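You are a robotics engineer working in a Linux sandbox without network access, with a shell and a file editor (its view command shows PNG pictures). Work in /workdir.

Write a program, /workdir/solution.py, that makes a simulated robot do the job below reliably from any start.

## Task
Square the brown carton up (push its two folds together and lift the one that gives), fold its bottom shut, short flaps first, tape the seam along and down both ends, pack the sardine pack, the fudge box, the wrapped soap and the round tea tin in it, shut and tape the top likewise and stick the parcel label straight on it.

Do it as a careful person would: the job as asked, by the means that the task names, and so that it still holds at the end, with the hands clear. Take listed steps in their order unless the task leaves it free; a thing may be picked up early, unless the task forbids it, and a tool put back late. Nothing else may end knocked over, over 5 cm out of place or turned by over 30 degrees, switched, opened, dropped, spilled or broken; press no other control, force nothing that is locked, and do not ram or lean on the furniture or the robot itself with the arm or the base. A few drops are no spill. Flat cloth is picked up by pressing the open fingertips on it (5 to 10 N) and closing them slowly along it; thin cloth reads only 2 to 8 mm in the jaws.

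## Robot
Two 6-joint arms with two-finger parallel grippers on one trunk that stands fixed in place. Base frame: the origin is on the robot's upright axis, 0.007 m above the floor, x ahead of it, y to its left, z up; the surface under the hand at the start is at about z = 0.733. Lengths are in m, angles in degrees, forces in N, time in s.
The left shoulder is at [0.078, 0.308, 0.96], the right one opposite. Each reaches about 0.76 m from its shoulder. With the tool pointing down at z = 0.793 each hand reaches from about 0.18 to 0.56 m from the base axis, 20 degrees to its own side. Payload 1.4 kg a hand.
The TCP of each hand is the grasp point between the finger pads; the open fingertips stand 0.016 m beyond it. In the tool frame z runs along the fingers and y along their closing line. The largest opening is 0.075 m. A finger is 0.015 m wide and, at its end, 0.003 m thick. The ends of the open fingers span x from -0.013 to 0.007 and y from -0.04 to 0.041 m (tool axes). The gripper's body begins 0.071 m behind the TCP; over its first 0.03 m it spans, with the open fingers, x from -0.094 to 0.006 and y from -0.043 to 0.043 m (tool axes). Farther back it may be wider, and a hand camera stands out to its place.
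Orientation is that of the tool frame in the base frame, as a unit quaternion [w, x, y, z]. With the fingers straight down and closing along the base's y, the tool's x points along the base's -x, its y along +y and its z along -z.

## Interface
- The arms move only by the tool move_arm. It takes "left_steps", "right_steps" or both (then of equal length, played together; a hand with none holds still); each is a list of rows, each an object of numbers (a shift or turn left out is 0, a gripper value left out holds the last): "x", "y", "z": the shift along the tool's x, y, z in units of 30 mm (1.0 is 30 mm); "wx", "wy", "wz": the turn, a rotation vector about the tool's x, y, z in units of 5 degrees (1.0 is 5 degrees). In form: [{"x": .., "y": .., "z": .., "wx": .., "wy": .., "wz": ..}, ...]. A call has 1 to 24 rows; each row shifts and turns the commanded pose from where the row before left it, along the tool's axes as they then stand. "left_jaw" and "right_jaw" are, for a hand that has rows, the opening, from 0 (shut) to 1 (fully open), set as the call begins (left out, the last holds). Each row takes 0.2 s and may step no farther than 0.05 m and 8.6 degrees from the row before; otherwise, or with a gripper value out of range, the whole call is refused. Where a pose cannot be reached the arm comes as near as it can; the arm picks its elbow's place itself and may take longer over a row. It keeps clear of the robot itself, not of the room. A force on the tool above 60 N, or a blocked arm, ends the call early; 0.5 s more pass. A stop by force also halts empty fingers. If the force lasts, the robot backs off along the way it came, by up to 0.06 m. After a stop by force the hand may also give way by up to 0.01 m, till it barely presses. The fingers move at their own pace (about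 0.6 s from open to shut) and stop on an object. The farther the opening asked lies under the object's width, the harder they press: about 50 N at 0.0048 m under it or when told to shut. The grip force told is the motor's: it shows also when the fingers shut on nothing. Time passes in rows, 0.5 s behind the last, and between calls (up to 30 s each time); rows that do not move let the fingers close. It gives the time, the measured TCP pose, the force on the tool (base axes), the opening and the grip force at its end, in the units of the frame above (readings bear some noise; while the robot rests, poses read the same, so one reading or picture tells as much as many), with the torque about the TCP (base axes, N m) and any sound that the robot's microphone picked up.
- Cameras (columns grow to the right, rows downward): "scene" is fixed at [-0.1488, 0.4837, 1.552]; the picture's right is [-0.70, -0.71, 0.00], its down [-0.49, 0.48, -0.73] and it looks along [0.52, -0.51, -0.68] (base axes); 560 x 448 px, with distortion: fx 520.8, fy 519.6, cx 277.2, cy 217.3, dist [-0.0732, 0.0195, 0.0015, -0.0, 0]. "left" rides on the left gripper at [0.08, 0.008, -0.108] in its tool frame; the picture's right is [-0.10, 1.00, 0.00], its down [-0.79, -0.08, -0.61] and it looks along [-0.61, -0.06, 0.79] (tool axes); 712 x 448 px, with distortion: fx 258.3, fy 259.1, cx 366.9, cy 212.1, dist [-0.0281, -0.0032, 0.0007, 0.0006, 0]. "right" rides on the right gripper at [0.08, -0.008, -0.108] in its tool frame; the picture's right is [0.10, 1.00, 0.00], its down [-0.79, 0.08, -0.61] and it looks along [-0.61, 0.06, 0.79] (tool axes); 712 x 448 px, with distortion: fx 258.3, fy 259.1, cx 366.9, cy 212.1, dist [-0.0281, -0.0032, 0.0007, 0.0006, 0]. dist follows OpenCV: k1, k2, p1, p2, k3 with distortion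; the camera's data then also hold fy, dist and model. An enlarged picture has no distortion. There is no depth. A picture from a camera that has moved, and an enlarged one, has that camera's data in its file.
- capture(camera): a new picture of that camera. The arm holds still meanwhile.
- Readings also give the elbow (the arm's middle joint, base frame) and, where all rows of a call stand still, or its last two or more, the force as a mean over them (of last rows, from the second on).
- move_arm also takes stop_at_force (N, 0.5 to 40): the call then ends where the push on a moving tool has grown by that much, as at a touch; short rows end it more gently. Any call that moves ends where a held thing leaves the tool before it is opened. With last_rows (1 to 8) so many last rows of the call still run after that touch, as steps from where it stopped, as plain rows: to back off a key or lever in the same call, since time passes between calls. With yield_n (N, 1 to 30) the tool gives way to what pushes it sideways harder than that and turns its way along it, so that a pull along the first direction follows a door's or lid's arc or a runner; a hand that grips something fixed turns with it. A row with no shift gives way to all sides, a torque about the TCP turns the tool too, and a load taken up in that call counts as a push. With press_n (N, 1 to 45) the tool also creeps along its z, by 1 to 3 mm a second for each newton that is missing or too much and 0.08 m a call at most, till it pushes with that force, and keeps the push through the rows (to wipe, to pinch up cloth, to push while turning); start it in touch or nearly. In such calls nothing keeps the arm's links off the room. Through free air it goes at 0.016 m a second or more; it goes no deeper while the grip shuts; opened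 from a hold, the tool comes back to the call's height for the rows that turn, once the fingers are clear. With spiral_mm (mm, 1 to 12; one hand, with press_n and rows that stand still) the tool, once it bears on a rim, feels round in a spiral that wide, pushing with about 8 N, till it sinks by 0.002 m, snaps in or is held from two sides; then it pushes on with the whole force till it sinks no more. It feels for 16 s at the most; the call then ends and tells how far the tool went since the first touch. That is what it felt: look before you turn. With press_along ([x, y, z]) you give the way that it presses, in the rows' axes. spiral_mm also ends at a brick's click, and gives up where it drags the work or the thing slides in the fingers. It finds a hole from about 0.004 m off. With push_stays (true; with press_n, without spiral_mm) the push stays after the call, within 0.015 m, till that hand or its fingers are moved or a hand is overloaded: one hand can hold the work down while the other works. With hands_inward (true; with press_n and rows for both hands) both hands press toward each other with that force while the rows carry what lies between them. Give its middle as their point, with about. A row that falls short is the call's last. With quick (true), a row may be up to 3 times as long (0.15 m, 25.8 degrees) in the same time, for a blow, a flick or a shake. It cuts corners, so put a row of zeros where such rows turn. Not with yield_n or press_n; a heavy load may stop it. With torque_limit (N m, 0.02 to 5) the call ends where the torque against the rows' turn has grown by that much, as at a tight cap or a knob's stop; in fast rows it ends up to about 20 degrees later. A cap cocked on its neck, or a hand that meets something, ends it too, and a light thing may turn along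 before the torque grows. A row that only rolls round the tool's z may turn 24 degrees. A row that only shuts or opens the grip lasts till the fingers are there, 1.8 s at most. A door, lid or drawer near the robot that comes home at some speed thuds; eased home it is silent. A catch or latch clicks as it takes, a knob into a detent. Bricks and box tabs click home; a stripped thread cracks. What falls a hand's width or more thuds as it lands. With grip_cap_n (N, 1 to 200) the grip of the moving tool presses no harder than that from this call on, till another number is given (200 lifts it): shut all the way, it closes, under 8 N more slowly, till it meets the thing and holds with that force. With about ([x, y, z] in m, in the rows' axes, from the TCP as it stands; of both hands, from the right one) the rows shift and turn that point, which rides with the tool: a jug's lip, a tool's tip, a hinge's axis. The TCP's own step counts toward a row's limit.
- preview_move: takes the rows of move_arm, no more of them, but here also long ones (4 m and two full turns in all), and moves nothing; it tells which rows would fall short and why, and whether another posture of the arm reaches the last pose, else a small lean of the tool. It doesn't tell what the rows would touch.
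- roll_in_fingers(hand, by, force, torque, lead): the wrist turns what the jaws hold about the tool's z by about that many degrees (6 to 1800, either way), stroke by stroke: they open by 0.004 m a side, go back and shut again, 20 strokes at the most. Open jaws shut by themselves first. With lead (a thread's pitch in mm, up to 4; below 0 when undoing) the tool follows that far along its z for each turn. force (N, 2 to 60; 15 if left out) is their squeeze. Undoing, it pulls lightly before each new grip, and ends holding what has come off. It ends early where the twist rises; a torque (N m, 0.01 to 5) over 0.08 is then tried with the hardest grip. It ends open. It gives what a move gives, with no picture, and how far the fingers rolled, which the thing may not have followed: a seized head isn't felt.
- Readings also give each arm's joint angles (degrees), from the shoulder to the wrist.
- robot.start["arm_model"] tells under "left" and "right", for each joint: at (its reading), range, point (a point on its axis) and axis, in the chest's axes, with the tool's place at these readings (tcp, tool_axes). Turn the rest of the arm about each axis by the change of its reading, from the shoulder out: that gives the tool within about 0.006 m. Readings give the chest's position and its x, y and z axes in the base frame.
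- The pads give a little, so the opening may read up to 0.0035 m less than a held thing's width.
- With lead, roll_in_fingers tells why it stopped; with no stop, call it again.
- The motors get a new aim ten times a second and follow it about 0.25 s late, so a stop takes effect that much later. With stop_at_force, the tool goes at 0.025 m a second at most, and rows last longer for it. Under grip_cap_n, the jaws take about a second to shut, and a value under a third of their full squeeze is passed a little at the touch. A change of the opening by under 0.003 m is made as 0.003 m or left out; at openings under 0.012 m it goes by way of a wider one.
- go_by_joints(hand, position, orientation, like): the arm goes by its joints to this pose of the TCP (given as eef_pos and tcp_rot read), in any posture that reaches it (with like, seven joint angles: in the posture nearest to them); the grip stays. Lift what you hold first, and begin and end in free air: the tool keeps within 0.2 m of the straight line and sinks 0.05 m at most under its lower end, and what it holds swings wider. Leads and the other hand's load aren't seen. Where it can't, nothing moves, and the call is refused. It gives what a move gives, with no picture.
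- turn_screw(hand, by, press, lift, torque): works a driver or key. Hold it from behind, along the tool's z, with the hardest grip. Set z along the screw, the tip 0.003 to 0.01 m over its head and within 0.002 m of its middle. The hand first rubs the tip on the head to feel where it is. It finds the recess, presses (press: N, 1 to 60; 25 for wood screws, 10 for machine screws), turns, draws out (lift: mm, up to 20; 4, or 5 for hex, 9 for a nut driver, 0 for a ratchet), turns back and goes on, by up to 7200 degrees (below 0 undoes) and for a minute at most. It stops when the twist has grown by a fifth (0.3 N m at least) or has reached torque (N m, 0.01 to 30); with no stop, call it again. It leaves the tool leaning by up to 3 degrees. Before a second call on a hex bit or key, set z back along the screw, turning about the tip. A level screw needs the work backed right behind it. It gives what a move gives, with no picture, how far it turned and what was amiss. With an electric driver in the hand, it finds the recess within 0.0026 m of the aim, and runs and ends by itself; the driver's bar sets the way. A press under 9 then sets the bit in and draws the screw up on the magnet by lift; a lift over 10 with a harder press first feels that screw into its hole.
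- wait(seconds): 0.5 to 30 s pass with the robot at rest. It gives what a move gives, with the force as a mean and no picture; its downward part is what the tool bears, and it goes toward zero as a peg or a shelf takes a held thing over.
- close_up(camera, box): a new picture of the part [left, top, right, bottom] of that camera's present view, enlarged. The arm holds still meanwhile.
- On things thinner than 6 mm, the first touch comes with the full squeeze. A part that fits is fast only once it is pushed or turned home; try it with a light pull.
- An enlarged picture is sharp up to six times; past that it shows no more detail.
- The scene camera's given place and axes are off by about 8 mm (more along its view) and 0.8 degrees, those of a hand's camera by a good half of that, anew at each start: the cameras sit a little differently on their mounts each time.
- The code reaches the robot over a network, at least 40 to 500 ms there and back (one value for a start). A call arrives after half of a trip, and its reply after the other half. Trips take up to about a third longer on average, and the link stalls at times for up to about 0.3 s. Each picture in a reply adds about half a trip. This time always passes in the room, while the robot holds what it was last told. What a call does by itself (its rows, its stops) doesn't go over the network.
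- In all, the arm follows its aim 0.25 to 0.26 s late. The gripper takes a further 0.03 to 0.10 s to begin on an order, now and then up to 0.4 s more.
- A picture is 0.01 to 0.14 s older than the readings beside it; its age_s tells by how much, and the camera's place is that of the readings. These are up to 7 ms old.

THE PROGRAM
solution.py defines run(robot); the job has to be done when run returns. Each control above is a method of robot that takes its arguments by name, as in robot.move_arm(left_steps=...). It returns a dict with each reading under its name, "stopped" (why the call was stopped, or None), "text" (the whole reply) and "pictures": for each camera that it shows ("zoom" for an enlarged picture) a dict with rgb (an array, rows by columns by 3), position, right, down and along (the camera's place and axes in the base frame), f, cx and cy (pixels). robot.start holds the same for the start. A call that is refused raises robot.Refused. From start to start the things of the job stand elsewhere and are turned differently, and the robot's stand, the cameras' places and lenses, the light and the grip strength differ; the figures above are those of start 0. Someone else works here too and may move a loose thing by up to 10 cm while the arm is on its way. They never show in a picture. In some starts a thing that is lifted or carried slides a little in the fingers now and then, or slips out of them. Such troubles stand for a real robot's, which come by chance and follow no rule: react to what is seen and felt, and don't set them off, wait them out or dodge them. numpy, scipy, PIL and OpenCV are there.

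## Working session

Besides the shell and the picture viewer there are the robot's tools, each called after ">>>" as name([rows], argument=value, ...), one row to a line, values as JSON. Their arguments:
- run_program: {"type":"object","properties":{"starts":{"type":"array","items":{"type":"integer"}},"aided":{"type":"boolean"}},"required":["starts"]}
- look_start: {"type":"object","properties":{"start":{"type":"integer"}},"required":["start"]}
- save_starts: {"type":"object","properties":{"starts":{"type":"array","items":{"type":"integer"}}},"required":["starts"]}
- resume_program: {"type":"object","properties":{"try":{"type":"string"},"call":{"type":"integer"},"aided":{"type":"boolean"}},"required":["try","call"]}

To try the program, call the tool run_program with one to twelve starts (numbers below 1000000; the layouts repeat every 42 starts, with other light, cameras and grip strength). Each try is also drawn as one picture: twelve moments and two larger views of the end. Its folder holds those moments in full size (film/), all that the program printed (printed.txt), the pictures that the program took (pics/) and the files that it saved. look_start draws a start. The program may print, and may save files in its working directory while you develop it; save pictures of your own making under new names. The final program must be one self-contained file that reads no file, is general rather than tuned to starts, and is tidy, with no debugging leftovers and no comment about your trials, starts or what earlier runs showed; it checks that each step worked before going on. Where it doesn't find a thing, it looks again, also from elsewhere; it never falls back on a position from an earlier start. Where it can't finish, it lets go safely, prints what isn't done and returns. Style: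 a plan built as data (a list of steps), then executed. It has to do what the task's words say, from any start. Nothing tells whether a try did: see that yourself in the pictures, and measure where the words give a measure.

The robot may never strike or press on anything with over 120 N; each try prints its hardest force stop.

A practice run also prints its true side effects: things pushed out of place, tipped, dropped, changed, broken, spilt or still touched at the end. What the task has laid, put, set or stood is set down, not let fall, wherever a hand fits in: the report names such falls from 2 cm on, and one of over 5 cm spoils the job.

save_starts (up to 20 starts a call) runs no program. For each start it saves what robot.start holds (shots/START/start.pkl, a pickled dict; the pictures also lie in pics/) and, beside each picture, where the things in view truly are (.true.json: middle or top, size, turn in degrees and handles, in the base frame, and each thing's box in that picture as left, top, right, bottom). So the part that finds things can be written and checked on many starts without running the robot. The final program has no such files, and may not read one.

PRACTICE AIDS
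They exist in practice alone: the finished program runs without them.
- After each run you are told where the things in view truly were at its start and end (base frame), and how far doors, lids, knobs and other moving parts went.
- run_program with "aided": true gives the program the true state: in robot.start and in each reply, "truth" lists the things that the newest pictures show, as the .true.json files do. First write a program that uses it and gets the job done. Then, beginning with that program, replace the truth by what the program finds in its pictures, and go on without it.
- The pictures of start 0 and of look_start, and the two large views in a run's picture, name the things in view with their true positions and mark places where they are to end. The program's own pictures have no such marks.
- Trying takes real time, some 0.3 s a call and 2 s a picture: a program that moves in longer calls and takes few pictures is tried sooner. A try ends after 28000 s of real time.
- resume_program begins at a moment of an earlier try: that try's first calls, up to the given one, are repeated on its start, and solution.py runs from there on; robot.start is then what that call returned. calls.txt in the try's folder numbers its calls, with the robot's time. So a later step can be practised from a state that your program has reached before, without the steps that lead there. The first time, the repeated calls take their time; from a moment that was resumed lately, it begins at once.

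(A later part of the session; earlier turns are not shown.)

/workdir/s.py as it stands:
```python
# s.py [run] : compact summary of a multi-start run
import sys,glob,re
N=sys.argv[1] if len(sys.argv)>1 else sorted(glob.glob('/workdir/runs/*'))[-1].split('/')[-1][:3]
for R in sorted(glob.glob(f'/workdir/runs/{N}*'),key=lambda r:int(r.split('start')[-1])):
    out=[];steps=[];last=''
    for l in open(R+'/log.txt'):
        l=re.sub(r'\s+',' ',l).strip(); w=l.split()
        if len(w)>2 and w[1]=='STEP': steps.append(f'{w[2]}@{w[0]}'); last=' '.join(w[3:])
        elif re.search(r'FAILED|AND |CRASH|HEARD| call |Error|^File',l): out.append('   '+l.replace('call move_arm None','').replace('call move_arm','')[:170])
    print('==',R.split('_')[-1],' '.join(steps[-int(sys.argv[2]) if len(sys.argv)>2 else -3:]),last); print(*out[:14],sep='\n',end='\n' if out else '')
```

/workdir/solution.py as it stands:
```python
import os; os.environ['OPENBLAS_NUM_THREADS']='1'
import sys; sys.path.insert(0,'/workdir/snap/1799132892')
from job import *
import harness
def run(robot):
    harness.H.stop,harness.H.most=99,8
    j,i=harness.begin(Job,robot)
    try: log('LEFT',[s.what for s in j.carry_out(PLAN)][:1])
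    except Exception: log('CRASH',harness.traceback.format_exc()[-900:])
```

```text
truly, at the start (base frame, m): brown carton middle [0.559, -0.234, 0.747], turned -107.0 degrees; sardine pack middle [0.446, 0.19, 0.76], turned -41.0 degrees; brown carton inside top [0.516, -0.221, 0.834], turned -107.0 degrees; fudge box middle [0.443, 0.029, 0.763], turned -14.0 degrees; wrapped soap middle [0.576, 0.091, 0.76], turned 36.0 degrees; round tea tin middle [0.576, -0.055, 0.765], turned -117.0 degrees; parcel label middle [0.689, -0.034, 0.821], turned -107.0 degrees; brown carton front bottom flap middle [0.469, -0.206, 0.747], turned to 0.0 degrees (shut 90.0, open 0.0); brown carton left bottom flap middle [0.483, -0.174, 0.754], turned to 0.0 degrees (shut 90.0, open 0.0); brown carton back bottom flap middle [0.42, -0.369, 0.757], turned to 0.0 degrees (shut 90.0, open 0.0); brown carton left wall middle [0.569, -0.2, 0.754], turned to 2.0 degrees (shut 90.0, open 0.0); brown carton back wall middle [0.509, -0.396, 0.757], turned to 178.0 degrees (shut 90.0, open 0.0); brown carton left top flap middle [0.655, -0.227, 0.754], turned to 0.0 degrees (shut 90.0, open 0.0); brown carton front top flap middle [0.649, -0.261, 0.747], turned to 0.0 degrees (shut 90.0, open 0.0); brown carton back top flap middle [0.599, -0.424, 0.757], turned to 0.0 degrees (shut 90.0, open 0.0); label feeder middle [0.714, -0.042, 0.783], turned -107.0 degrees
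truly, at the end (base frame, m): brown carton middle [0.513, -0.144, 0.798], turned -52.0 degrees; parcel label middle [0.452, -0.204, 0.85], turned -141.0 degrees; brown carton back top flap middle [0.415, -0.23, 0.848], turned to 90.2 degrees (shut 90.0, open 0.0); brown carton back wall middle [0.381, -0.257, 0.798], turned to 92.3 degrees (shut 90.0, open 0.0); brown carton right top flap middle [0.495, -0.263, 0.845], turned to 89.9 degrees (shut 90.0, open 0.0); brown carton left top flap middle [0.399, -0.137, 0.845], turned to 89.9 degrees (shut 90.0, open 0.0); brown carton left wall middle [0.371, -0.105, 0.798], turned to 87.7 degrees (shut 90.0, open 0.0); brown carton right wall middle [0.523, -0.296, 0.798], turned to 87.7 degrees (shut 90.0, open 0.0); brown carton front top flap middle [0.479, -0.17, 0.848], turned to 90.2 degrees (shut 90.0, open 0.0); blue tape gun middle [0.369, -0.691, 0.774], turned 18.0 degrees
truly, parts that move: brown carton front bottom flap turns from 90 (shut) to 0 (open) degrees: 0 at the start, -1.3 to 90.3 on the way, 90 at the end; brown carton left bottom flap turns from 90 (shut) to 0 (open) degrees: 0 at the start, -2.1 to 137.9 on the way, 89.7 at the end; brown carton back bottom flap turns from 90 (shut) to 0 (open) degrees: 0 at the start, -10 to 90.3 on the way, 90 at the end; brown carton left wall turns from 90 (shut) to 0 (open) degrees: 2 at the start, 2 to 133.8 on the way, 87.7 at the end; brown carton back wall turns from 90 (shut) to 0 (open) degrees: 178 at the start, 46.2 to 178 on the way, 92.3 at the end; brown carton left top flap turns from 90 (shut) to 0 (open) degrees: 0 at the start, 0 to 114.1 on the way, 89.9 at the end; brown carton front top flap turns from 90 (shut) to 0 (open) degrees: 0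 at the start, -0.5 to 90.3 on the way, 90.2 at the end; brown carton back top flap turns from 90 (shut) to 0 (open) degrees: 0 at the start, -0.5 to 90.3 on the way, 90.2 at the end

start 98: the program ran to its end; ended at 1985 s after 1587 calls; force stops 0; side effects: none; picture: runs/131_start98/film.png
truly, at the start (base frame, m): brown carton middle [0.408, -0.089, 0.749], turned -79.0 degrees; sardine pack middle [0.274, 0.285, 0.762], turned -163.0 degrees; brown carton inside top [0.364, -0.097, 0.836], turned -79.0 degrees; fudge box middle [0.275, 0.154, 0.766], turned 172.0 degrees; wrapped soap middle [0.399, 0.206, 0.76], turned -60.0 degrees; round tea tin middle [0.358, 0.077, 0.767], turned 110.0 degrees; parcel label middle [0.502, 0.267, 0.822], turned -97.0 degrees; brown carton left bottom flap middle [0.313, -0.071, 0.756], turned to 0.0 degrees (shut 90.0, open 0.0); brown carton front bottom flap middle [0.316, -0.107, 0.749], turned to 0.0 degrees (shut 90.0, open 0.0); label feeder middle [0.528, 0.263, 0.785], turned -97.0 degrees; brown carton left wall middle [0.401, -0.055, 0.756], turned to 2.0 degrees (shut 90.0, open 0.0); brown carton back bottom flap middle [0.348, -0.273, 0.759], turned to 0.0 degrees (shut 90.0, open 0.0); brown carton left top flap middle [0.49, -0.038, 0.756], turned to 0.0 degrees (shut 90.0, open 0.0); brown carton front top flap middle [0.5, -0.072, 0.749], turned to 0.0 degrees (shut 90.0, open 0.0); brown carton back wall middle [0.44, -0.256, 0.759], turned to 178.0 degrees (shut 90.0, open 0.0); brown carton back top flap middle [0.532, -0.238, 0.759], turned to 0.0 degrees (shut 90.0, open 0.0)
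truly, at the end (base frame, m): brown carton middle [0.479, -0.152, 0.8], turned -54.0 degrees; parcel label middle [0.413, -0.202, 0.852], turned -144.0 degrees; brown carton back top flap middle [0.374, -0.228, 0.85], turned to 90.1 degrees (shut 90.0, open 0.0); brown carton right top flap middle [0.455, -0.266, 0.846], turned to 89.9 degrees (shut 90.0, open 0.0); brown carton back wall middle [0.339, -0.253, 0.8], turned to 90.1 degrees (shut 90.0, open 0.0); brown carton right wall middle [0.48, -0.301, 0.8], turned to 89.9 degrees (shut 90.0, open 0.0); brown carton front top flap middle [0.444, -0.177, 0.85], turned to 90.2 degrees (shut 90.0, open 0.0); brown carton left top flap middle [0.363, -0.139, 0.846], turned to 89.9 degrees (shut 90.0, open 0.0); blue tape gun middle [0.523, -0.465, 0.776], turned 13.0 degrees; brown carton left wall middle [0.338, -0.104, 0.8], turned to 89.9 degrees (shut 90.0, open 0.0); label feeder middle [0.528, 0.263, 0.785], turned -97.0 degrees; carton leaflet middle [0.74, -0.083, 0.88], turned -100.0 degrees
truly, parts that move: brown carton left bottom flap turns from 90 (shut) to 0 (open) degrees: 0 at the start, -2.3 to 134.8 on the way, 89.7 at the end; brown carton front bottom flap turns from 90 (shut) to 0 (open) degrees: 0 at the start, -2.4 to 90.3 on the way, 90 at the end; brown carton left wall turns from 90 (shut) to 0 (open) degrees: 2 at the start, 2 to 135 on the way, 89.9 at the end; brown carton back bottom flap turns from 90 (shut) to 0 (open) degrees: 0 at the start, -11.1 to 90.3 on the way, 90 at the end; brown carton left top flap turns from 90 (shut) to 0 (open) degrees: 0 at the start, -4.3 to 114 on the way, 89.9 at the end; brown carton front top flap turns from 90 (shut) to 0 (open) degrees: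 0 at the start, -2.3 to 90.3 on the way, 90.2 at the end; brown carton back wall turns from 90 (shut) to 0 (open) degrees: 178 at the start, 45 to 178 on the way, 90.1 at the end; brown carton back top flap turns from 90 (shut) to 0 (open) degrees: 0 at the start, -0.2 to 90.3 on the way, 90.1 at the end
Could not fold the long top flaps: the long flaps sprang back too far.

start 101: the program ran to its end; ended at 1834 s after 1384 calls; force stops 0; side effects: none; picture: runs/131_start101/film.png
truly, at the start (base frame, m): brown carton middle [0.374, -0.282, 0.748], turned -93.0 degrees; sardine pack middle [0.284, 0.11, 0.761], turned 50.0 degrees; brown carton inside top [0.329, -0.279, 0.835], turned -93.0 degrees; fudge box middle [0.351, 0.004, 0.765], turned 3.0 degrees; wrapped soap middle [0.3, 0.233, 0.76], turned -102.0 degrees; round tea tin middle [0.386, 0.088, 0.767], turned 100.0 degrees; parcel label middle [0.51, 0.041, 0.822], turned -92.0 degrees; brown carton left bottom flap middle [0.286, -0.242, 0.755], turned to 0.0 degrees (shut 90.0, open 0.0); brown carton left wall middle [0.376, -0.246, 0.755], turned to 2.0 degrees (shut 90.0, open 0.0); brown carton front bottom flap middle [0.28, -0.276, 0.748], turned to 0.0 degrees (shut 90.0, open 0.0); brown carton left top flap middle [0.466, -0.251, 0.755], turned to 0.0 degrees (shut 90.0, open 0.0); brown carton front top flap middle [0.468, -0.287, 0.748], turned to 0.0 degrees (shut 90.0, open 0.0); brown carton back bottom flap middle [0.271, -0.446, 0.758], turned to 0.0 degrees (shut 90.0, open 0.0); brown carton back wall middle [0.365, -0.451, 0.758], turned to 178.0 degrees (shut 90.0, open 0.0); brown carton back top flap middle [0.458, -0.456, 0.758], turned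 to 0.0 degrees (shut 90.0, open 0.0); label feeder middle [0.536, 0.04, 0.784], turned -92.0 degrees
truly, at the end (base frame, m): brown carton middle [0.479, -0.146, 0.799], turned -49.0 degrees; parcel label middle [0.417, -0.206, 0.851], turned -139.0 degrees; brown carton back top flap middle [0.38, -0.231, 0.849], turned to 90.2 degrees (shut 90.0, open 0.0); brown carton back wall middle [0.347, -0.259, 0.799], turned to 90.2 degrees (shut 90.0, open 0.0); brown carton left wall middle [0.333, -0.11, 0.799], turned to 89.8 degrees (shut 90.0, open 0.0); brown carton left top flap middle [0.362, -0.143, 0.846], turned to 89.9 degrees (shut 90.0, open 0.0); brown carton right top flap middle [0.464, -0.262, 0.846], turned to 89.9 degrees (shut 90.0, open 0.0); brown carton right wall middle [0.492, -0.295, 0.799], turned to 89.8 degrees (shut 90.0, open 0.0); brown carton front top flap middle [0.446, -0.174, 0.849], turned to 90.2 degrees (shut 90.0, open 0.0); label feeder middle [0.536, 0.04, 0.784], turned -92.0 degrees; blue tape gun middle [0.441, -0.653, 0.775], turned 22.0 degrees
truly, parts that move: brown carton left bottom flap turns from 90 (shut) to 0 (open) degrees: 0 at the start, -0.8 to 143.4 on the way, 89.7 at the end; brown carton left wall turns from 90 (shut) to 0 (open) degrees: 2 at the start, 2 to 135 on the way, 89.8 at the end; brown carton front bottom flap turns from 90 (shut) to 0 (open) degrees: 0 at the start, -7.1 to 90.3 on the way, 90 at the end; brown carton left top flap turns from 90 (shut) to 0 (open) degrees: 0 at the start, -2.5 to 114.9 on the way, 89.9 at the end; brown carton front top flap turns from 90 (shut) to 0 (open) degrees: 0 at the start, -0.4 to 90.3 on the way, 90.2 at the end; brown carton back bottom flap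 turns from 90 (shut) to 0 (open) degrees: 0 at the start, -8 to 90.3 on the way, 90 at the end; brown carton back wall turns from 90 (shut) to 0 (open) degrees: 178 at the start, 45 to 178 on the way, 90.2 at the end; brown carton back top flap turns from 90 (shut) to 0 (open) degrees: 0 at the start, -2.7 to 90.3 on the way, 90.2 at the end
Could not square the carton: the carton did not stay square.

start 114: the program ran to its end; ended at 2400 s after 1441 calls; force stops 0; side effects: none; picture: runs/131_start114/film.png
truly, at the start (base frame, m): brown carton middle [0.431, -0.29, 0.74], turned -65.0 degrees; sardine pack middle [0.324, 0.159, 0.751], turned -149.0 degrees; brown carton inside top [0.391, -0.309, 0.826], turned -65.0 degrees; fudge box middle [0.336, 0.007, 0.756], turned 173.0 degrees; wrapped soap middle [0.293, -0.071, 0.751], turned 92.0 degrees; round tea tin middle [0.487, -0.075, 0.759], turned -37.0 degrees; parcel label middle [0.573, 0.041, 0.813], turned -87.0 degrees; brown carton left bottom flap middle [0.335, -0.296, 0.747], turned to 0.0 degrees (shut 90.0, open 0.0); brown carton front bottom flap middle [0.346, -0.33, 0.74], turned to 0.0 degrees (shut 90.0, open 0.0); brown carton left wall middle [0.416, -0.258, 0.747], turned to 2.0 degrees (shut 90.0, open 0.0); brown carton back bottom flap middle [0.419, -0.483, 0.749], turned to 0.0 degrees (shut 90.0, open 0.0); brown carton back wall middle [0.504, -0.443, 0.749], turned to 178.0 degrees (shut 90.0, open 0.0); brown carton left top flap middle [0.498, -0.22, 0.747], turned to 0.0 degrees (shut 90.0, open 0.0); brown carton front top flap middle [0.516, -0.25, 0.74], turned to 0.0 degrees (shut 90.0, open 0.0); label feeder middle [0.599, 0.042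, 0.775], turned -87.0 degrees; brown carton back top flap middle [0.589, -0.403, 0.749], turned to 0.0 degrees (shut 90.0, open 0.0)
truly, at the end (base frame, m): brown carton middle [0.471, -0.151, 0.79], turned -50.0 degrees; parcel label middle [0.406, -0.211, 0.843], turned -140.0 degrees; brown carton back top flap middle [0.374, -0.239, 0.841], turned to 90.2 degrees (shut 90.0, open 0.0); brown carton back wall middle [0.341, -0.267, 0.79], turned to 91.3 degrees (shut 90.0, open 0.0); brown carton right top flap middle [0.456, -0.269, 0.837], turned to 89.9 degrees (shut 90.0, open 0.0); brown carton left top flap middle [0.356, -0.149, 0.837], turned to 89.9 degrees (shut 90.0, open 0.0); brown carton left wall middle [0.327, -0.116, 0.79], turned to 88.7 degrees (shut 90.0, open 0.0); brown carton right wall middle [0.485, -0.302, 0.79], turned to 88.7 degrees (shut 90.0, open 0.0); brown carton back bottom flap middle [0.374, -0.239, 0.74], turned to 90.0 degrees (shut 90.0, open 0.0); brown carton front top flap middle [0.438, -0.179, 0.841], turned to 90.2 degrees (shut 90.0, open 0.0); label feeder middle [0.599, 0.042, 0.775], turned -87.0 degrees; blue tape gun middle [0.461, -0.646, 0.767], turned 24.0 degrees
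truly, parts that move: brown carton left bottom flap turns from 90 (shut) to 0 (open) degrees: 0 at the start, -1.8 to 142.9 on the way, 89.7 at the end; brown carton front bottom flap turns from 90 (shut) to 0 (open) degrees: 0 at the start, 0 to 90.3 on the way, 90 at the end; brown carton left wall turns from 90 (shut) to 0 (open) degrees: 2 at the start, 2 to 135 on the way, 88.7 at the end; brown carton back bottom flap turns from 90 (shut) to 0 (open) degrees: 0 at the start, -6.9 to 90.3 on the way, 90 at the end; brown carton back wall turns from 90 (shut) to 0 (open) degrees: 178 at the start, 45 to 178 on the way, 91.3 at the end; brown carton left top flap turns from 90 (shut) to 0 (open) degrees: 0 at the start, -0.5 to 118 on the way, 89.9 at the end; brown carton front top flap turns from 90 (shut) to 0 (open) degrees: 0 at the start, -12.1 to 90.3 on the way, 90.2 at the end; brown carton back top flap turns from 90 (shut) to 0 (open) degrees: 0 at the start, -0.6 to 90.3 on the way, 90.2 at the end

start 150: the program ran to its end; ended at 1050 s after 600 calls; force stops 0; side effects: gift carton front bottom is still touched; picture: runs/131_start150/film.png
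truly, at the start (base frame, m): brown carton middle [0.293, -0.375, 0.737], turned -125.0 degrees; sardine pack middle [0.378, 0.081, 0.748], turned 76.0 degrees; brown carton inside top [0.257, -0.35, 0.824], turned -125.0 degrees; fudge box middle [0.251, -0.143, 0.752], turned -20.0 degrees; wrapped soap middle [0.444, -0.119, 0.748], turned -28.0 degrees; round tea tin middle [0.348, -0.191, 0.756], turned -135.0 degrees; parcel label middle [0.517, -0.227, 0.81], turned -134.0 degrees; brown carton left wall middle [0.313, -0.346, 0.744], turned to 2.0 degrees (shut 90.0, open 0.0); brown carton left bottom flap middle [0.239, -0.295, 0.744], turned to 0.0 degrees (shut 90.0, open 0.0); brown carton front bottom flap middle [0.216, -0.322, 0.737], turned to 0.0 degrees (shut 90.0, open 0.0); brown carton left top flap middle [0.387, -0.398, 0.744], turned to 0.0 degrees (shut 90.0, open 0.0); brown carton front top flap middle [0.371, -0.429, 0.737], turned to 0.0 degrees (shut 90.0, open 0.0); brown carton back wall middle [0.197, -0.515, 0.747], turned to 178.0 degrees (shut 90.0, open 0.0); brown carton back bottom flap middle [0.12, -0.462, 0.747], turned to 0.0 degrees (shut 90.0, open 0.0); brown carton back top flap middle [0.274, -0.568, 0.747], turned to 0.0 degrees (shut 90.0, open 0.0); brown carton right wall middle [0.177, -0.544, 0.74], turned to 2.0 degrees (shut 90.0, open 0.0)
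truly, at the end (base frame, m): brown carton middle [0.237, -0.26, 0.815], turned -76.0 degrees; sardine pack middle [0.378, 0.081, 0.748], turned 76.0 degrees; brown carton inside top [0.242, -0.273, 0.911], turned -76.0 degrees; fudge box middle [0.326, -0.004, 0.752], turned 1.0 degrees; wrapped soap middle [0.45, -0.081, 0.748], turned -45.0 degrees; round tea tin middle [0.451, 0.023, 0.756], turned -144.0 degrees; parcel label middle [0.517, -0.227, 0.81], turned -134.0 degrees; brown carton back bottom flap middle [0.25, -0.404, 0.952], turned to -6.8 degrees (shut 90.0, open 0.0); brown carton left bottom flap middle [0.177, -0.228, 0.92], turned to 0.0 degrees (shut 90.0, open 0.0); brown carton back wall middle [0.326, -0.377, 0.904], turned to 135.8 degrees (shut 90.0, open 0.0); brown carton front bottom flap middle [0.159, -0.287, 0.859], turned to 1.2 degrees (shut 90.0, open 0.0); brown carton right bottom flap middle [0.236, -0.46, 0.882], turned to -0.1 degrees (shut 90.0, open 0.0); brown carton left wall middle [0.252, -0.202, 0.878], turned to 44.2 degrees (shut 90.0, open 0.0); brown carton right wall middle [0.311, -0.435, 0.841], turned to 44.2 degrees (shut 90.0, open 0.0); brown carton back top flap middle [0.406, -0.35, 0.861], turned to -1.2 degrees (shut 90.0, open 0.0); brown carton left top flap middle [0.328, -0.176, 0.837], turned to -1.0 degrees (shut 90.0, open 0.0)
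truly, parts that move: brown carton left wall turns from 90 (shut) to 0 (open) degrees: 2 at the start, 2 to 104.3 on the way, 44.2 at the end; brown carton left bottom flap turns from 90 (shut) to 0 (open) degrees: 0 at the start, 0 to 0 on the way, 0 at the end; brown carton front bottom flap turns from 90 (shut) to 0 (open) degrees: 0 at the start, 0 to 1.2 on the way, 1.2 at the end; brown carton left top flap turns from 90 (shut) to 0 (open) degrees: 0 at the start, -1 to 6.7 on the way, -1 at the end; brown carton front top flap turns from 90 (shut) to 0 (open) degrees: 0 at the start, 0 to 1.8 on the way, 1.8 at the end; brown carton back wall turns from 90 (shut) to 0 (open) degrees: 178 at the start, 75.7 to 178 on the way, 135.8 at the end; brown carton back bottom flap turns from 90 (shut) to 0 (open) degrees: 0 at the start, -18.5 to 1 on the way, -6.8 at the end; brown carton back top flap turns from 90 (shut) to 0 (open) degrees: 0 at the start, -9.4 to 0.1 on the way, -1.2 at the end
Could not open the carton and stand it up: the right hand lacks reach or room.
Could not open the carton and stand it up: a pose was out of reach.
Could not open the carton and stand it up: the left hand lacks reach or room.
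Could not open the carton and stand it up: the left hand was held up.
  And the carton is not as it should be.
Could not open the carton and stand it up: the carton is not as it should be.
  And the right hand was held up.
Could not open the carton and stand it up: the right hand was held up.
  And the carton is not as it should be.

start 152: the program ran to its end; ended at 2154 s after 1458 calls; force stops 0; side effects: none; picture: runs/131_start152/film.png
truly, at the start (base frame, m): brown carton middle [0.482, -0.251, 0.742], turned -47.0 degrees; sardine pack middle [0.361, 0.168, 0.753], turned 54.0 degrees; brown carton inside top [0.45, -0.282, 0.828], turned -47.0 degrees; fudge box middle [0.425, -0.029, 0.759], turned 170.0 degrees; wrapped soap middle [0.506, 0.107, 0.754], turned -136.0 degrees; round tea tin middle [0.507, 0.245, 0.759], turned 35.0 degrees; parcel label middle [0.624, 0.083, 0.815], turned -113.0 degrees; brown carton left bottom flap middle [0.392, -0.287, 0.749], turned to 0.0 degrees (shut 90.0, open 0.0); brown carton front bottom flap middle [0.414, -0.315, 0.742], turned to 0.1 degrees (shut 90.0, open 0.0); brown carton left wall middle [0.458, -0.226, 0.749], turned to 2.0 degrees (shut 90.0, open 0.0); brown carton left top flap middle [0.524, -0.164, 0.749], turned to 0.0 degrees (shut 90.0, open 0.0); brown carton front top flap middle [0.551, -0.187, 0.742], turned to 0.0 degrees (shut 90.0, open 0.0); brown carton back bottom flap middle [0.529, -0.44, 0.751], turned to 0.0 degrees (shut 90.0, open 0.0); brown carton back wall middle [0.598, -0.376, 0.751], turned to 178.0 degrees (shut 90.0, open 0.0); brown carton back top flap middle [0.667, -0.312, 0.752], turned to -0.0 degrees (shut 90.0, open 0.0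)
truly, at the end (base frame, m): brown carton middle [0.498, -0.144, 0.792], turned -50.0 degrees; parcel label middle [0.437, -0.208, 0.845], turned -140.0 degrees; brown carton back top flap middle [0.398, -0.227, 0.843], turned to 90.2 degrees (shut 90.0, open 0.0); brown carton back wall middle [0.365, -0.255, 0.792], turned to 90.2 degrees (shut 90.0, open 0.0); brown carton right top flap middle [0.482, -0.26, 0.839], turned to 89.9 degrees (shut 90.0, open 0.0); brown carton right wall middle [0.509, -0.293, 0.792], turned to 89.8 degrees (shut 90.0, open 0.0); brown carton left top flap middle [0.382, -0.139, 0.839], turned to 89.9 degrees (shut 90.0, open 0.0); brown carton front top flap middle [0.465, -0.171, 0.843], turned to 90.2 degrees (shut 90.0, open 0.0); brown carton left wall middle [0.354, -0.106, 0.792], turned to 89.8 degrees (shut 90.0, open 0.0); blue tape gun middle [0.502, -0.623, 0.769], turned -2.0 degrees; label feeder middle [0.648, 0.073, 0.777], turned -113.0 degrees
truly, parts that move: brown carton left bottom flap turns from 90 (shut) to 0 (open) degrees: 0 at the start, -4.6 to 142.9 on the way, 89.7 at the end; brown carton front bottom flap turns from 90 (shut) to 0 (open) degrees: 0.1 at the start, -1.7 to 90.3 on the way, 90 at the end; brown carton left wall turns from 90 (shut) to 0 (open) degrees: 2 at the start, 2 to 135 on the way, 89.8 at the end; brown carton left top flap turns from 90 (shut) to 0 (open) degrees: 0 at the start, -0.2 to 125.7 on the way, 89.9 at the end; brown carton front top flap turns from 90 (shut) to 0 (open) degrees: 0 at the start, -1.7 to 90.3 on the way, 90.2 at the end; brown carton back bottom flap turns from 90 (shut) to 0 (open) degrees: 0 at the start, -6.1 to 90.3 on the way, 90 at the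 end; brown carton back wall turns from 90 (shut) to 0 (open) degrees: 178 at the start, 45 to 178 on the way, 90.2 at the end; brown carton back top flap turns from 90 (shut) to 0 (open) degrees: -0 at the start, -0.4 to 90.3 on the way, 90.2 at the end
Could not pack the wrapped soap: stopped in row 1 (right hand): the held thing left the tool; the commanded pose is now the measured one.

start 90: the program ran to its end; ended at 1997 s after 1504 calls; force stops 0; side effects: none; picture: runs/131_start90/film.png
truly, at the start (base frame, m): brown carton middle [0.413, -0.276, 0.75], turned -107.0 degrees; sardine pack middle [0.362, 0.154, 0.761], turned -134.0 degrees; brown carton inside top [0.37, -0.263, 0.837], turned -107.0 degrees; fudge box middle [0.269, 0.027, 0.765], turned 44.0 degrees; wrapped soap middle [0.384, -0.047, 0.762], turned 175.0 degrees; round tea tin middle [0.589, 0.156, 0.768], turned 154.0 degrees; parcel label middle [0.556, 0.017, 0.824], turned -100.0 degrees; brown carton left bottom flap middle [0.337, -0.216, 0.757], turned to 0.0 degrees (shut 90.0, open 0.0); brown carton front bottom flap middle [0.323, -0.249, 0.75], turned to 0.0 degrees (shut 90.0, open 0.0); brown carton left wall middle [0.423, -0.243, 0.757], turned to 2.0 degrees (shut 90.0, open 0.0); brown carton back bottom flap middle [0.274, -0.411, 0.76], turned to 0.0 degrees (shut 90.0, open 0.0); brown carton left top flap middle [0.509, -0.269, 0.757], turned to 0.0 degrees (shut 90.0, open 0.0); brown carton back wall middle [0.364, -0.439, 0.76], turned to 178.0 degrees (shut 90.0, open 0.0); brown carton front top flap middle [0.503, -0.303, 0.75], turned to 0.0 degrees (shut 90.0, open 0.0); brown carton right bottom flap middle [0.267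, -0.446, 0.753], turned to -0.0 degrees (shut 90.0, open 0.0); brown carton right wall middle [0.353, -0.472, 0.753], turned to 2.0 degrees (shut 90.0, open 0.0)
truly, at the end (base frame, m): brown carton middle [0.478, -0.148, 0.801], turned -50.0 degrees; parcel label middle [0.417, -0.2, 0.853], turned -140.0 degrees; brown carton back top flap middle [0.378, -0.231, 0.851], turned to 90.2 degrees (shut 90.0, open 0.0); brown carton back wall middle [0.344, -0.258, 0.801], turned to 90.1 degrees (shut 90.0, open 0.0); brown carton right top flap middle [0.461, -0.263, 0.848], turned to 90.0 degrees (shut 90.0, open 0.0); brown carton left top flap middle [0.361, -0.142, 0.848], turned to 90.0 degrees (shut 90.0, open 0.0); brown carton left wall middle [0.334, -0.109, 0.801], turned to 89.9 degrees (shut 90.0, open 0.0); brown carton right wall middle [0.489, -0.297, 0.801], turned to 89.9 degrees (shut 90.0, open 0.0); brown carton back bottom flap middle [0.378, -0.231, 0.75], turned to 90.0 degrees (shut 90.0, open 0.0); brown carton front top flap middle [0.445, -0.175, 0.851], turned to 90.2 degrees (shut 90.0, open 0.0); label feeder middle [0.582, 0.012, 0.786], turned -100.0 degrees; blue tape gun middle [0.501, -0.602, 0.777], turned -8.0 degrees
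truly, parts that move: brown carton left bottom flap turns from 90 (shut) to 0 (open) degrees: 0 at the start, 0 to 134.9 on the way, 89.7 at the end; brown carton front bottom flap turns from 90 (shut) to 0 (open) degrees: 0 at the start, -1.6 to 90.3 on the way, 90 at the end; brown carton left wall turns from 90 (shut) to 0 (open) degrees: 2 at the start, 2 to 135 on the way, 89.9 at the end; brown carton back bottom flap turns from 90 (shut) to 0 (open) degrees: 0 at the start, -7.6 to 90.3 on the way, 90 at the end; brown carton left top flap turns from 90 (shut) to 0 (open) degrees: 0 at the start, -1.2 to 126.6 on the way, 90 at the end; brown carton back wall turns from 90 (shut) to 0 (open) degrees: 178 at the start, 45 to 178 on the way, 90.1 at the end; brown carton front top flap turns from 90 (shut) to 0 (open) degrees: 0 at the start, -2.2 to 90.3 on the way, 90.2 at the end; brown carton right bottom flap turns from 90 (shut) to 0 (open) degrees: -0 at the start, -2 to 129.9 on the way, 89.7 at the end

start 120: the program ran to its end; ended at 1840 s after 1426 calls; force stops 0; side effects: none; picture: runs/131_start120/film.png
truly, at the start (base frame, m): brown carton middle [0.463, -0.101, 0.745], turned -67.0 degrees; sardine pack middle [0.35, 0.304, 0.756], turned 52.0 degrees; brown carton inside top [0.422, -0.118, 0.832], turned -67.0 degrees; fudge box middle [0.472, 0.352, 0.76], turned 176.0 degrees; wrapped soap middle [0.475, 0.152, 0.757], turned 65.0 degrees; round tea tin middle [0.341, 0.137, 0.763], turned 114.0 degrees; parcel label middle [0.566, 0.201, 0.819], turned -88.0 degrees; brown carton left bottom flap middle [0.366, -0.104, 0.752], turned to 0.0 degrees (shut 90.0, open 0.0); brown carton front bottom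 flap middle [0.376, -0.137, 0.745], turned to 0.0 degrees (shut 90.0, open 0.0); brown carton left wall middle [0.449, -0.068, 0.752], turned to 2.0 degrees (shut 90.0, open 0.0); brown carton left top flap middle [0.532, -0.033, 0.752], turned to 0.0 degrees (shut 90.0, open 0.0); brown carton back bottom flap middle [0.443, -0.294, 0.755], turned to 0.0 degrees (shut 90.0, open 0.0); brown carton front top flap middle [0.549, -0.064, 0.745], turned to 0.0 degrees (shut 90.0, open 0.0); brown carton back wall middle [0.529, -0.257, 0.755], turned to 178.0 degrees (shut 90.0, open 0.0); brown carton back top flap middle [0.616, -0.221, 0.755], turned to 0.0 degrees (shut 90.0, open 0.0)
truly, at the end (base frame, m): brown carton middle [0.5, -0.129, 0.796], turned -49.0 degrees; parcel label middle [0.438, -0.195, 0.848], turned -138.0 degrees; brown carton back top flap middle [0.402, -0.215, 0.846], turned to 90.2 degrees (shut 90.0, open 0.0); brown carton back wall middle [0.369, -0.244, 0.796], turned to 90.2 degrees (shut 90.0, open 0.0); brown carton right top flap middle [0.486, -0.245, 0.843], turned to 90.0 degrees (shut 90.0, open 0.0); brown carton left wall middle [0.354, -0.095, 0.796], turned to 89.8 degrees (shut 90.0, open 0.0); brown carton left top flap middle [0.383, -0.127, 0.843], turned to 90.0 degrees (shut 90.0, open 0.0); brown carton right wall middle [0.515, -0.278, 0.796], turned to 89.8 degrees (shut 90.0, open 0.0); brown carton front top flap middle [0.467, -0.157, 0.846], turned to 90.2 degrees (shut 90.0, open 0.0); blue tape gun middle [0.537, -0.564, 0.772], turned 24.0 degrees; label feeder middle [0.592, 0.202, 0.781], turned -88.0 degrees
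truly, parts that move: brown carton left bottom flap turns from 90 (shut) to 0 (open) degrees: 0 at the start, -3.2 to 134 on the way, 89.7 at the end; brown carton front bottom flap turns from 90 (shut) to 0 (open) degrees: 0 at the start, -6.6 to 90.3 on the way, 90 at the end; brown carton left wall turns from 90 (shut) to 0 (open) degrees: 2 at the start, 2 to 135 on the way, 89.8 at the end; brown carton left top flap turns from 90 (shut) to 0 (open) degrees: 0 at the start, -2.3 to 113.9 on the way, 90 at the end; brown carton back bottom flap turns from 90 (shut) to 0 (open) degrees: 0 at the start, -16.4 to 90.3 on the way, 90 at the end; brown carton front top flap turns from 90 (shut) to 0 (open) degrees: 0 at the start, -0.4 to 90.3 on the way, 90.2 at the end; brown carton back wall turns from 90 (shut) to 0 (open) degrees: 178 at the start, 45 to 178 on the way, 90.2 at the end; brown carton back top flap turns from 90 (shut) to 0 (open) degrees: 0 at the start, -4.4 to 90.3 on the way, 90.2 at the end

start 103: the program ran to its end; ended at 2347 s after 1474 calls; force stops 0; side effects: none; picture: runs/131_start103/film.png
truly, at the start (base frame, m): brown carton middle [0.421, -0.144, 0.744], turned -109.0 degrees; sardine pack middle [0.397, 0.217, 0.756], turned -123.0 degrees; brown carton inside top [0.378, -0.13, 0.83], turned -109.0 degrees; fudge box middle [0.281, 0.132, 0.76], turned 77.0 degrees; wrapped soap middle [0.554, 0.258, 0.755], turned 10.0 degrees; round tea tin middle [0.378, 0.089, 0.76], turned 163.0 degrees; parcel label middle [0.5, 0.105, 0.817], turned -89.0 degrees; brown carton front bottom flap middle [0.332, -0.114, 0.744], turned to 0.0 degrees (shut 90.0, open 0.0); brown carton left bottom flap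 middle [0.347, -0.082, 0.751], turned to 0.0 degrees (shut 90.0, open 0.0); brown carton left wall middle [0.432, -0.111, 0.751], turned to 2.0 degrees (shut 90.0, open 0.0); brown carton back bottom flap middle [0.277, -0.275, 0.754], turned to 0.0 degrees (shut 90.0, open 0.0); label feeder middle [0.526, 0.106, 0.779], turned -89.0 degrees; brown carton back wall middle [0.366, -0.305, 0.754], turned to 178.0 degrees (shut 90.0, open 0.0); brown carton right bottom flap middle [0.27, -0.309, 0.747], turned to -0.0 degrees (shut 90.0, open 0.0); brown carton left top flap middle [0.517, -0.14, 0.751], turned to 0.0 degrees (shut 90.0, open 0.0); brown carton front top flap middle [0.51, -0.174, 0.744], turned to 0.0 degrees (shut 90.0, open 0.0)
truly, at the end (base frame, m): brown carton middle [0.475, -0.148, 0.794], turned -49.0 degrees; parcel label middle [0.412, -0.199, 0.847], turned -139.0 degrees; brown carton back top flap middle [0.377, -0.235, 0.845], turned to 90.2 degrees (shut 90.0, open 0.0); brown carton back wall middle [0.344, -0.263, 0.794], turned to 90.7 degrees (shut 90.0, open 0.0); brown carton right top flap middle [0.461, -0.265, 0.841], turned to 89.9 degrees (shut 90.0, open 0.0); brown carton left top flap middle [0.358, -0.146, 0.841], turned to 89.9 degrees (shut 90.0, open 0.0); brown carton left wall middle [0.33, -0.113, 0.794], turned to 89.3 degrees (shut 90.0, open 0.0); brown carton right wall middle [0.489, -0.298, 0.794], turned to 89.3 degrees (shut 90.0, open 0.0); brown carton front top flap middle [0.442, -0.176, 0.845], turned to 90.2 degrees (shut 90.0, open 0.0); label feeder middle [0.526, 0.106, 0.779], turned -89.0 degrees; blue tape gun middle [0.417, -0.605, 0.771], turned -10.0 degrees
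truly, parts that move: brown carton front bottom flap turns from 90 (shut) to 0 (open) degrees: 0 at the start, -4.7 to 90.3 on the way, 90 at the end; brown carton left bottom flap turns from 90 (shut) to 0 (open) degrees: 0 at the start, -1.7 to 137.2 on the way, 89.7 at the end; brown carton left wall turns from 90 (shut) to 0 (open) degrees: 2 at the start, 2 to 135 on the way, 89.3 at the end; brown carton back bottom flap turns from 90 (shut) to 0 (open) degrees: 0 at the start, -16.8 to 90.3 on the way, 90 at the end; brown carton back wall turns from 90 (shut) to 0 (open) degrees: 178 at the start, 45 to 178 on the way, 90.7 at the end; brown carton right bottom flap turns from 90 (shut) to 0 (open) degrees: -0 at the start, -0.2 to 130.9 on the way, 89.7 at the end; brown carton left top flap turns from 90 (shut) to 0 (open) degrees: 0 at the start, 0 to 128.6 on the way, 89.9 at the end; brown carton front top flap turns from 90 (shut) to 0 (open) degrees: 0 at the start, -1.5 to 90.3 on the way, 90.2 at the end
```

```bash
cd /workdir; ls; cat build.py; wc -l p/*.py; df -h . | tail -1; find . -type f | wc -l
```

```text
L.sh
build.py
ck
ckbak
dev_solution.py
dry.py
e1.py
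g.sh
l.sh
mk.sh
ov.py
p
pic.py
pics
runs
s.py
sh.py
shots
snap
solution.py
src
start0
sub.py
t
tile.py
top.py
v
x1.py
"""build.py [out]: join p/*.py into one self-contained file, without the development lines (#D)."""
import re, sys, ast
ORDER = "geometry arms sight models rig planner survey handler mover former closer turner gunner taper packer labeller job".split()
HEAD = '''"""Forms a carton, tapes its bottom, packs four goods in it, shuts and tapes its top, and labels it.

Things are found by fitting their outlines to the pictures. Each move is chosen among many candidates, by reach and clearance.
The job is PLAN, at the end of this file: a list of steps, each of which checks its result and is tried again if it fails.
"""
'''
parts = []
for m in ORDER:
    lines = [l for l in open(f"/workdir/p/{m}.py").read().split("\n") if not l.rstrip().endswith("#D") and not re.fullmatch(r"from (%s) import \*" % "|".join(ORDER), l)]
    parts.append("\n".join(lines).strip("\n"))
s = re.sub(r"\n{4,}", "\n\n\n", HEAD + "\n\n\n".join(parts) + "\n")
tree = ast.parse(s)
names = [n.id for n in ast.walk(tree) if isinstance(n, ast.Name) and isinstance(n.ctx, ast.Load)] + [n.attr for n in ast.walk(tree) if isinstance(n, ast.Attribute)]
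assert not {"log", "mm", "peek", "why", "WHYS", "open"} & {n.id for n in ast.walk(tree) if isinstance(n, ast.Name)}
top = [n.name for n in tree.body if isinstance(n, (ast.FunctionDef, ast.ClassDef))] + [t.id for n in tree.body if isinstance(n, ast.Assign) for a in n.targets for t in ast.walk(a) if isinstance(t, ast.Name)]
methods = [f.name for c in tree.body if isinstance(c, ast.ClassDef) for f in c.body if isinstance(f, ast.FunctionDef) and f.name != "__init__"]
print("twice:", {n for n in top if top.count(n) > 1}, {n for n in methods if methods.count(n) > 1}, "unused:", [n for n in top + methods if n not in names and n != "run"])
out = sys.argv[1] if len(sys.argv) > 1 else "/workdir/solution.py"
open(out, "w").write(s); print(out, s.count("\n"), "lines")
   142 p/arms.py
   271 p/closer.py
   436 p/former.py
   119 p/geometry.py
   158 p/gunner.py
   185 p/handler.py
    86 p/harness.py
   131 p/job.py
   128 p/labeller.py
   131 p/models.py
   188 p/mover.py
    98 p/packer.py
   216 p/planner.py
   242 p/rig.py
   251 p/sight.py
   143 p/survey.py
   149 p/taper.py
    19 p/trace_dev.py
   121 p/turner.py
  3214 total
/dev/vda        252G   12G   70G  15% /
25908
```

```bash
cd /workdir; python3 s.py 131 2>&1 | cut -c1-220 | tail -70
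```

```text
== start57 25@1433 26@1473 27@1550 press_label | sim 2616 wall 3325 cpu 246
   907 FAILED pack the wrapped soap did not get down to its place (pack:92 put:149)
== start71 25@1219 26@1257 27@1332 press_label | sim 1687 wall 2454 cpu 233
== start89 25@1309 26@1354 27@1428 press_label | sim 2124 wall 2861 cpu 250
== start90 25@1384 26@1428 27@1502 press_label | sim 1993 wall 2759 cpu 260
== start98 25@1471 26@1509 27@1585 press_label | sim 1980 wall 2823 cpu 290
   1091 FAILED fold_long the long flaps sprang back too far (fold_long:271)
== start101 25@1271 26@1308 27@1382 press_label | sim 1830 wall 2629 cpu 244
   219 FAILED square the carton did not stay square (square:436)
== start102 25@1434 26@1477 27@1551 press_label | sim 2525 wall 3141 cpu 266
   139  stopped in row 6 (left hand): the held thing left the tool; the commanded pose is now the measured one ()
   139 FAILED lay_handy stopped in row 6 (left hand): the held thing left the tool; the commanded pose is now the measured one (lay_handy:208 make_room:188 shift_aside:178 t
== start103 25@1357 26@1397 27@1472 press_label | sim 2341 wall 3047 cpu 282
== start114 25@1323 26@1363 27@1439 press_label | sim 2394 wall 3028 cpu 243
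   945  (the right forearm leant on something, up to 5 N)
   946  (the right forearm leant on something, up to 9 N)
   947 call wait None (the right forearm leant on something, up to 10 N)
   949  (the right forearm leant on something, up to 10 N)
   1039  (the right forearm leant on something, up to 5 N)
   1040  (the right forearm leant on something, up to 7 N)
   1041  (the right forearm leant on something, up to 8 N)
   1042  (the right forearm leant on something, up to 7 N)
   1043  (the right forearm leant on something, up to 7 N)
== start120 25@1310 26@1349 27@1424 press_label | sim 1836 wall 2599 cpu 244
== start150 3@516 2@557 3@560 lay_handy | sim 989 wall 1484 cpu 381
   240 FAILED open_up the right hand lacks reach or room (open_up:385 break_open:239 come_to:182)
   378  (left hand out of reach, approached as far as the arm can: row 8 (row 8: the arm would meet the other arm; short by 0.007 m and 4.0 degrees))
   379 FAILED open_up a pose was out of reach (open_up:387 stand:371 pinch:321 come_to:184 go:183 play:165)
   408 FAILED open_up the left hand lacks reach or room (open_up:387 stand:376 pinch:321 come_to:182)
   484 FAILED open_up the left hand was held up (open_up:387 stand:377 take_through:335 move:182 play:169)
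   510 AND the carton is not as it should be
   532 FAILED open_up the carton is not as it should be (open_up:383 watch:148)
   554 AND the right hand was held up
   573 FAILED open_up the right hand was held up (open_up:383 watch:135 lookout:216 go:183 play:169)
   598 AND the carton is not as it should be
== start152 25@1344 26@1382 27@1456 press_label | sim 2149 wall 2824 cpu 252
   805  stopped in row 1 (right hand): the held thing left the tool; the commanded pose is now the measured one ()
   805 FAILED pack stopped in row 1 (right hand): the held thing left the tool; the commanded pose is now the measured one (pack:88 come_to:184 go:183 play:159)
   965  (the right forearm leant on something, up to 5 N)
   966 call wait None (the right forearm leant on something, up to 6 N)
   968  (the right forearm leant on something, up to 6 N)
   1048  (the right forearm leant on something, up to 6 N)
   1050  (the right forearm leant on something, up to 4 N)
```

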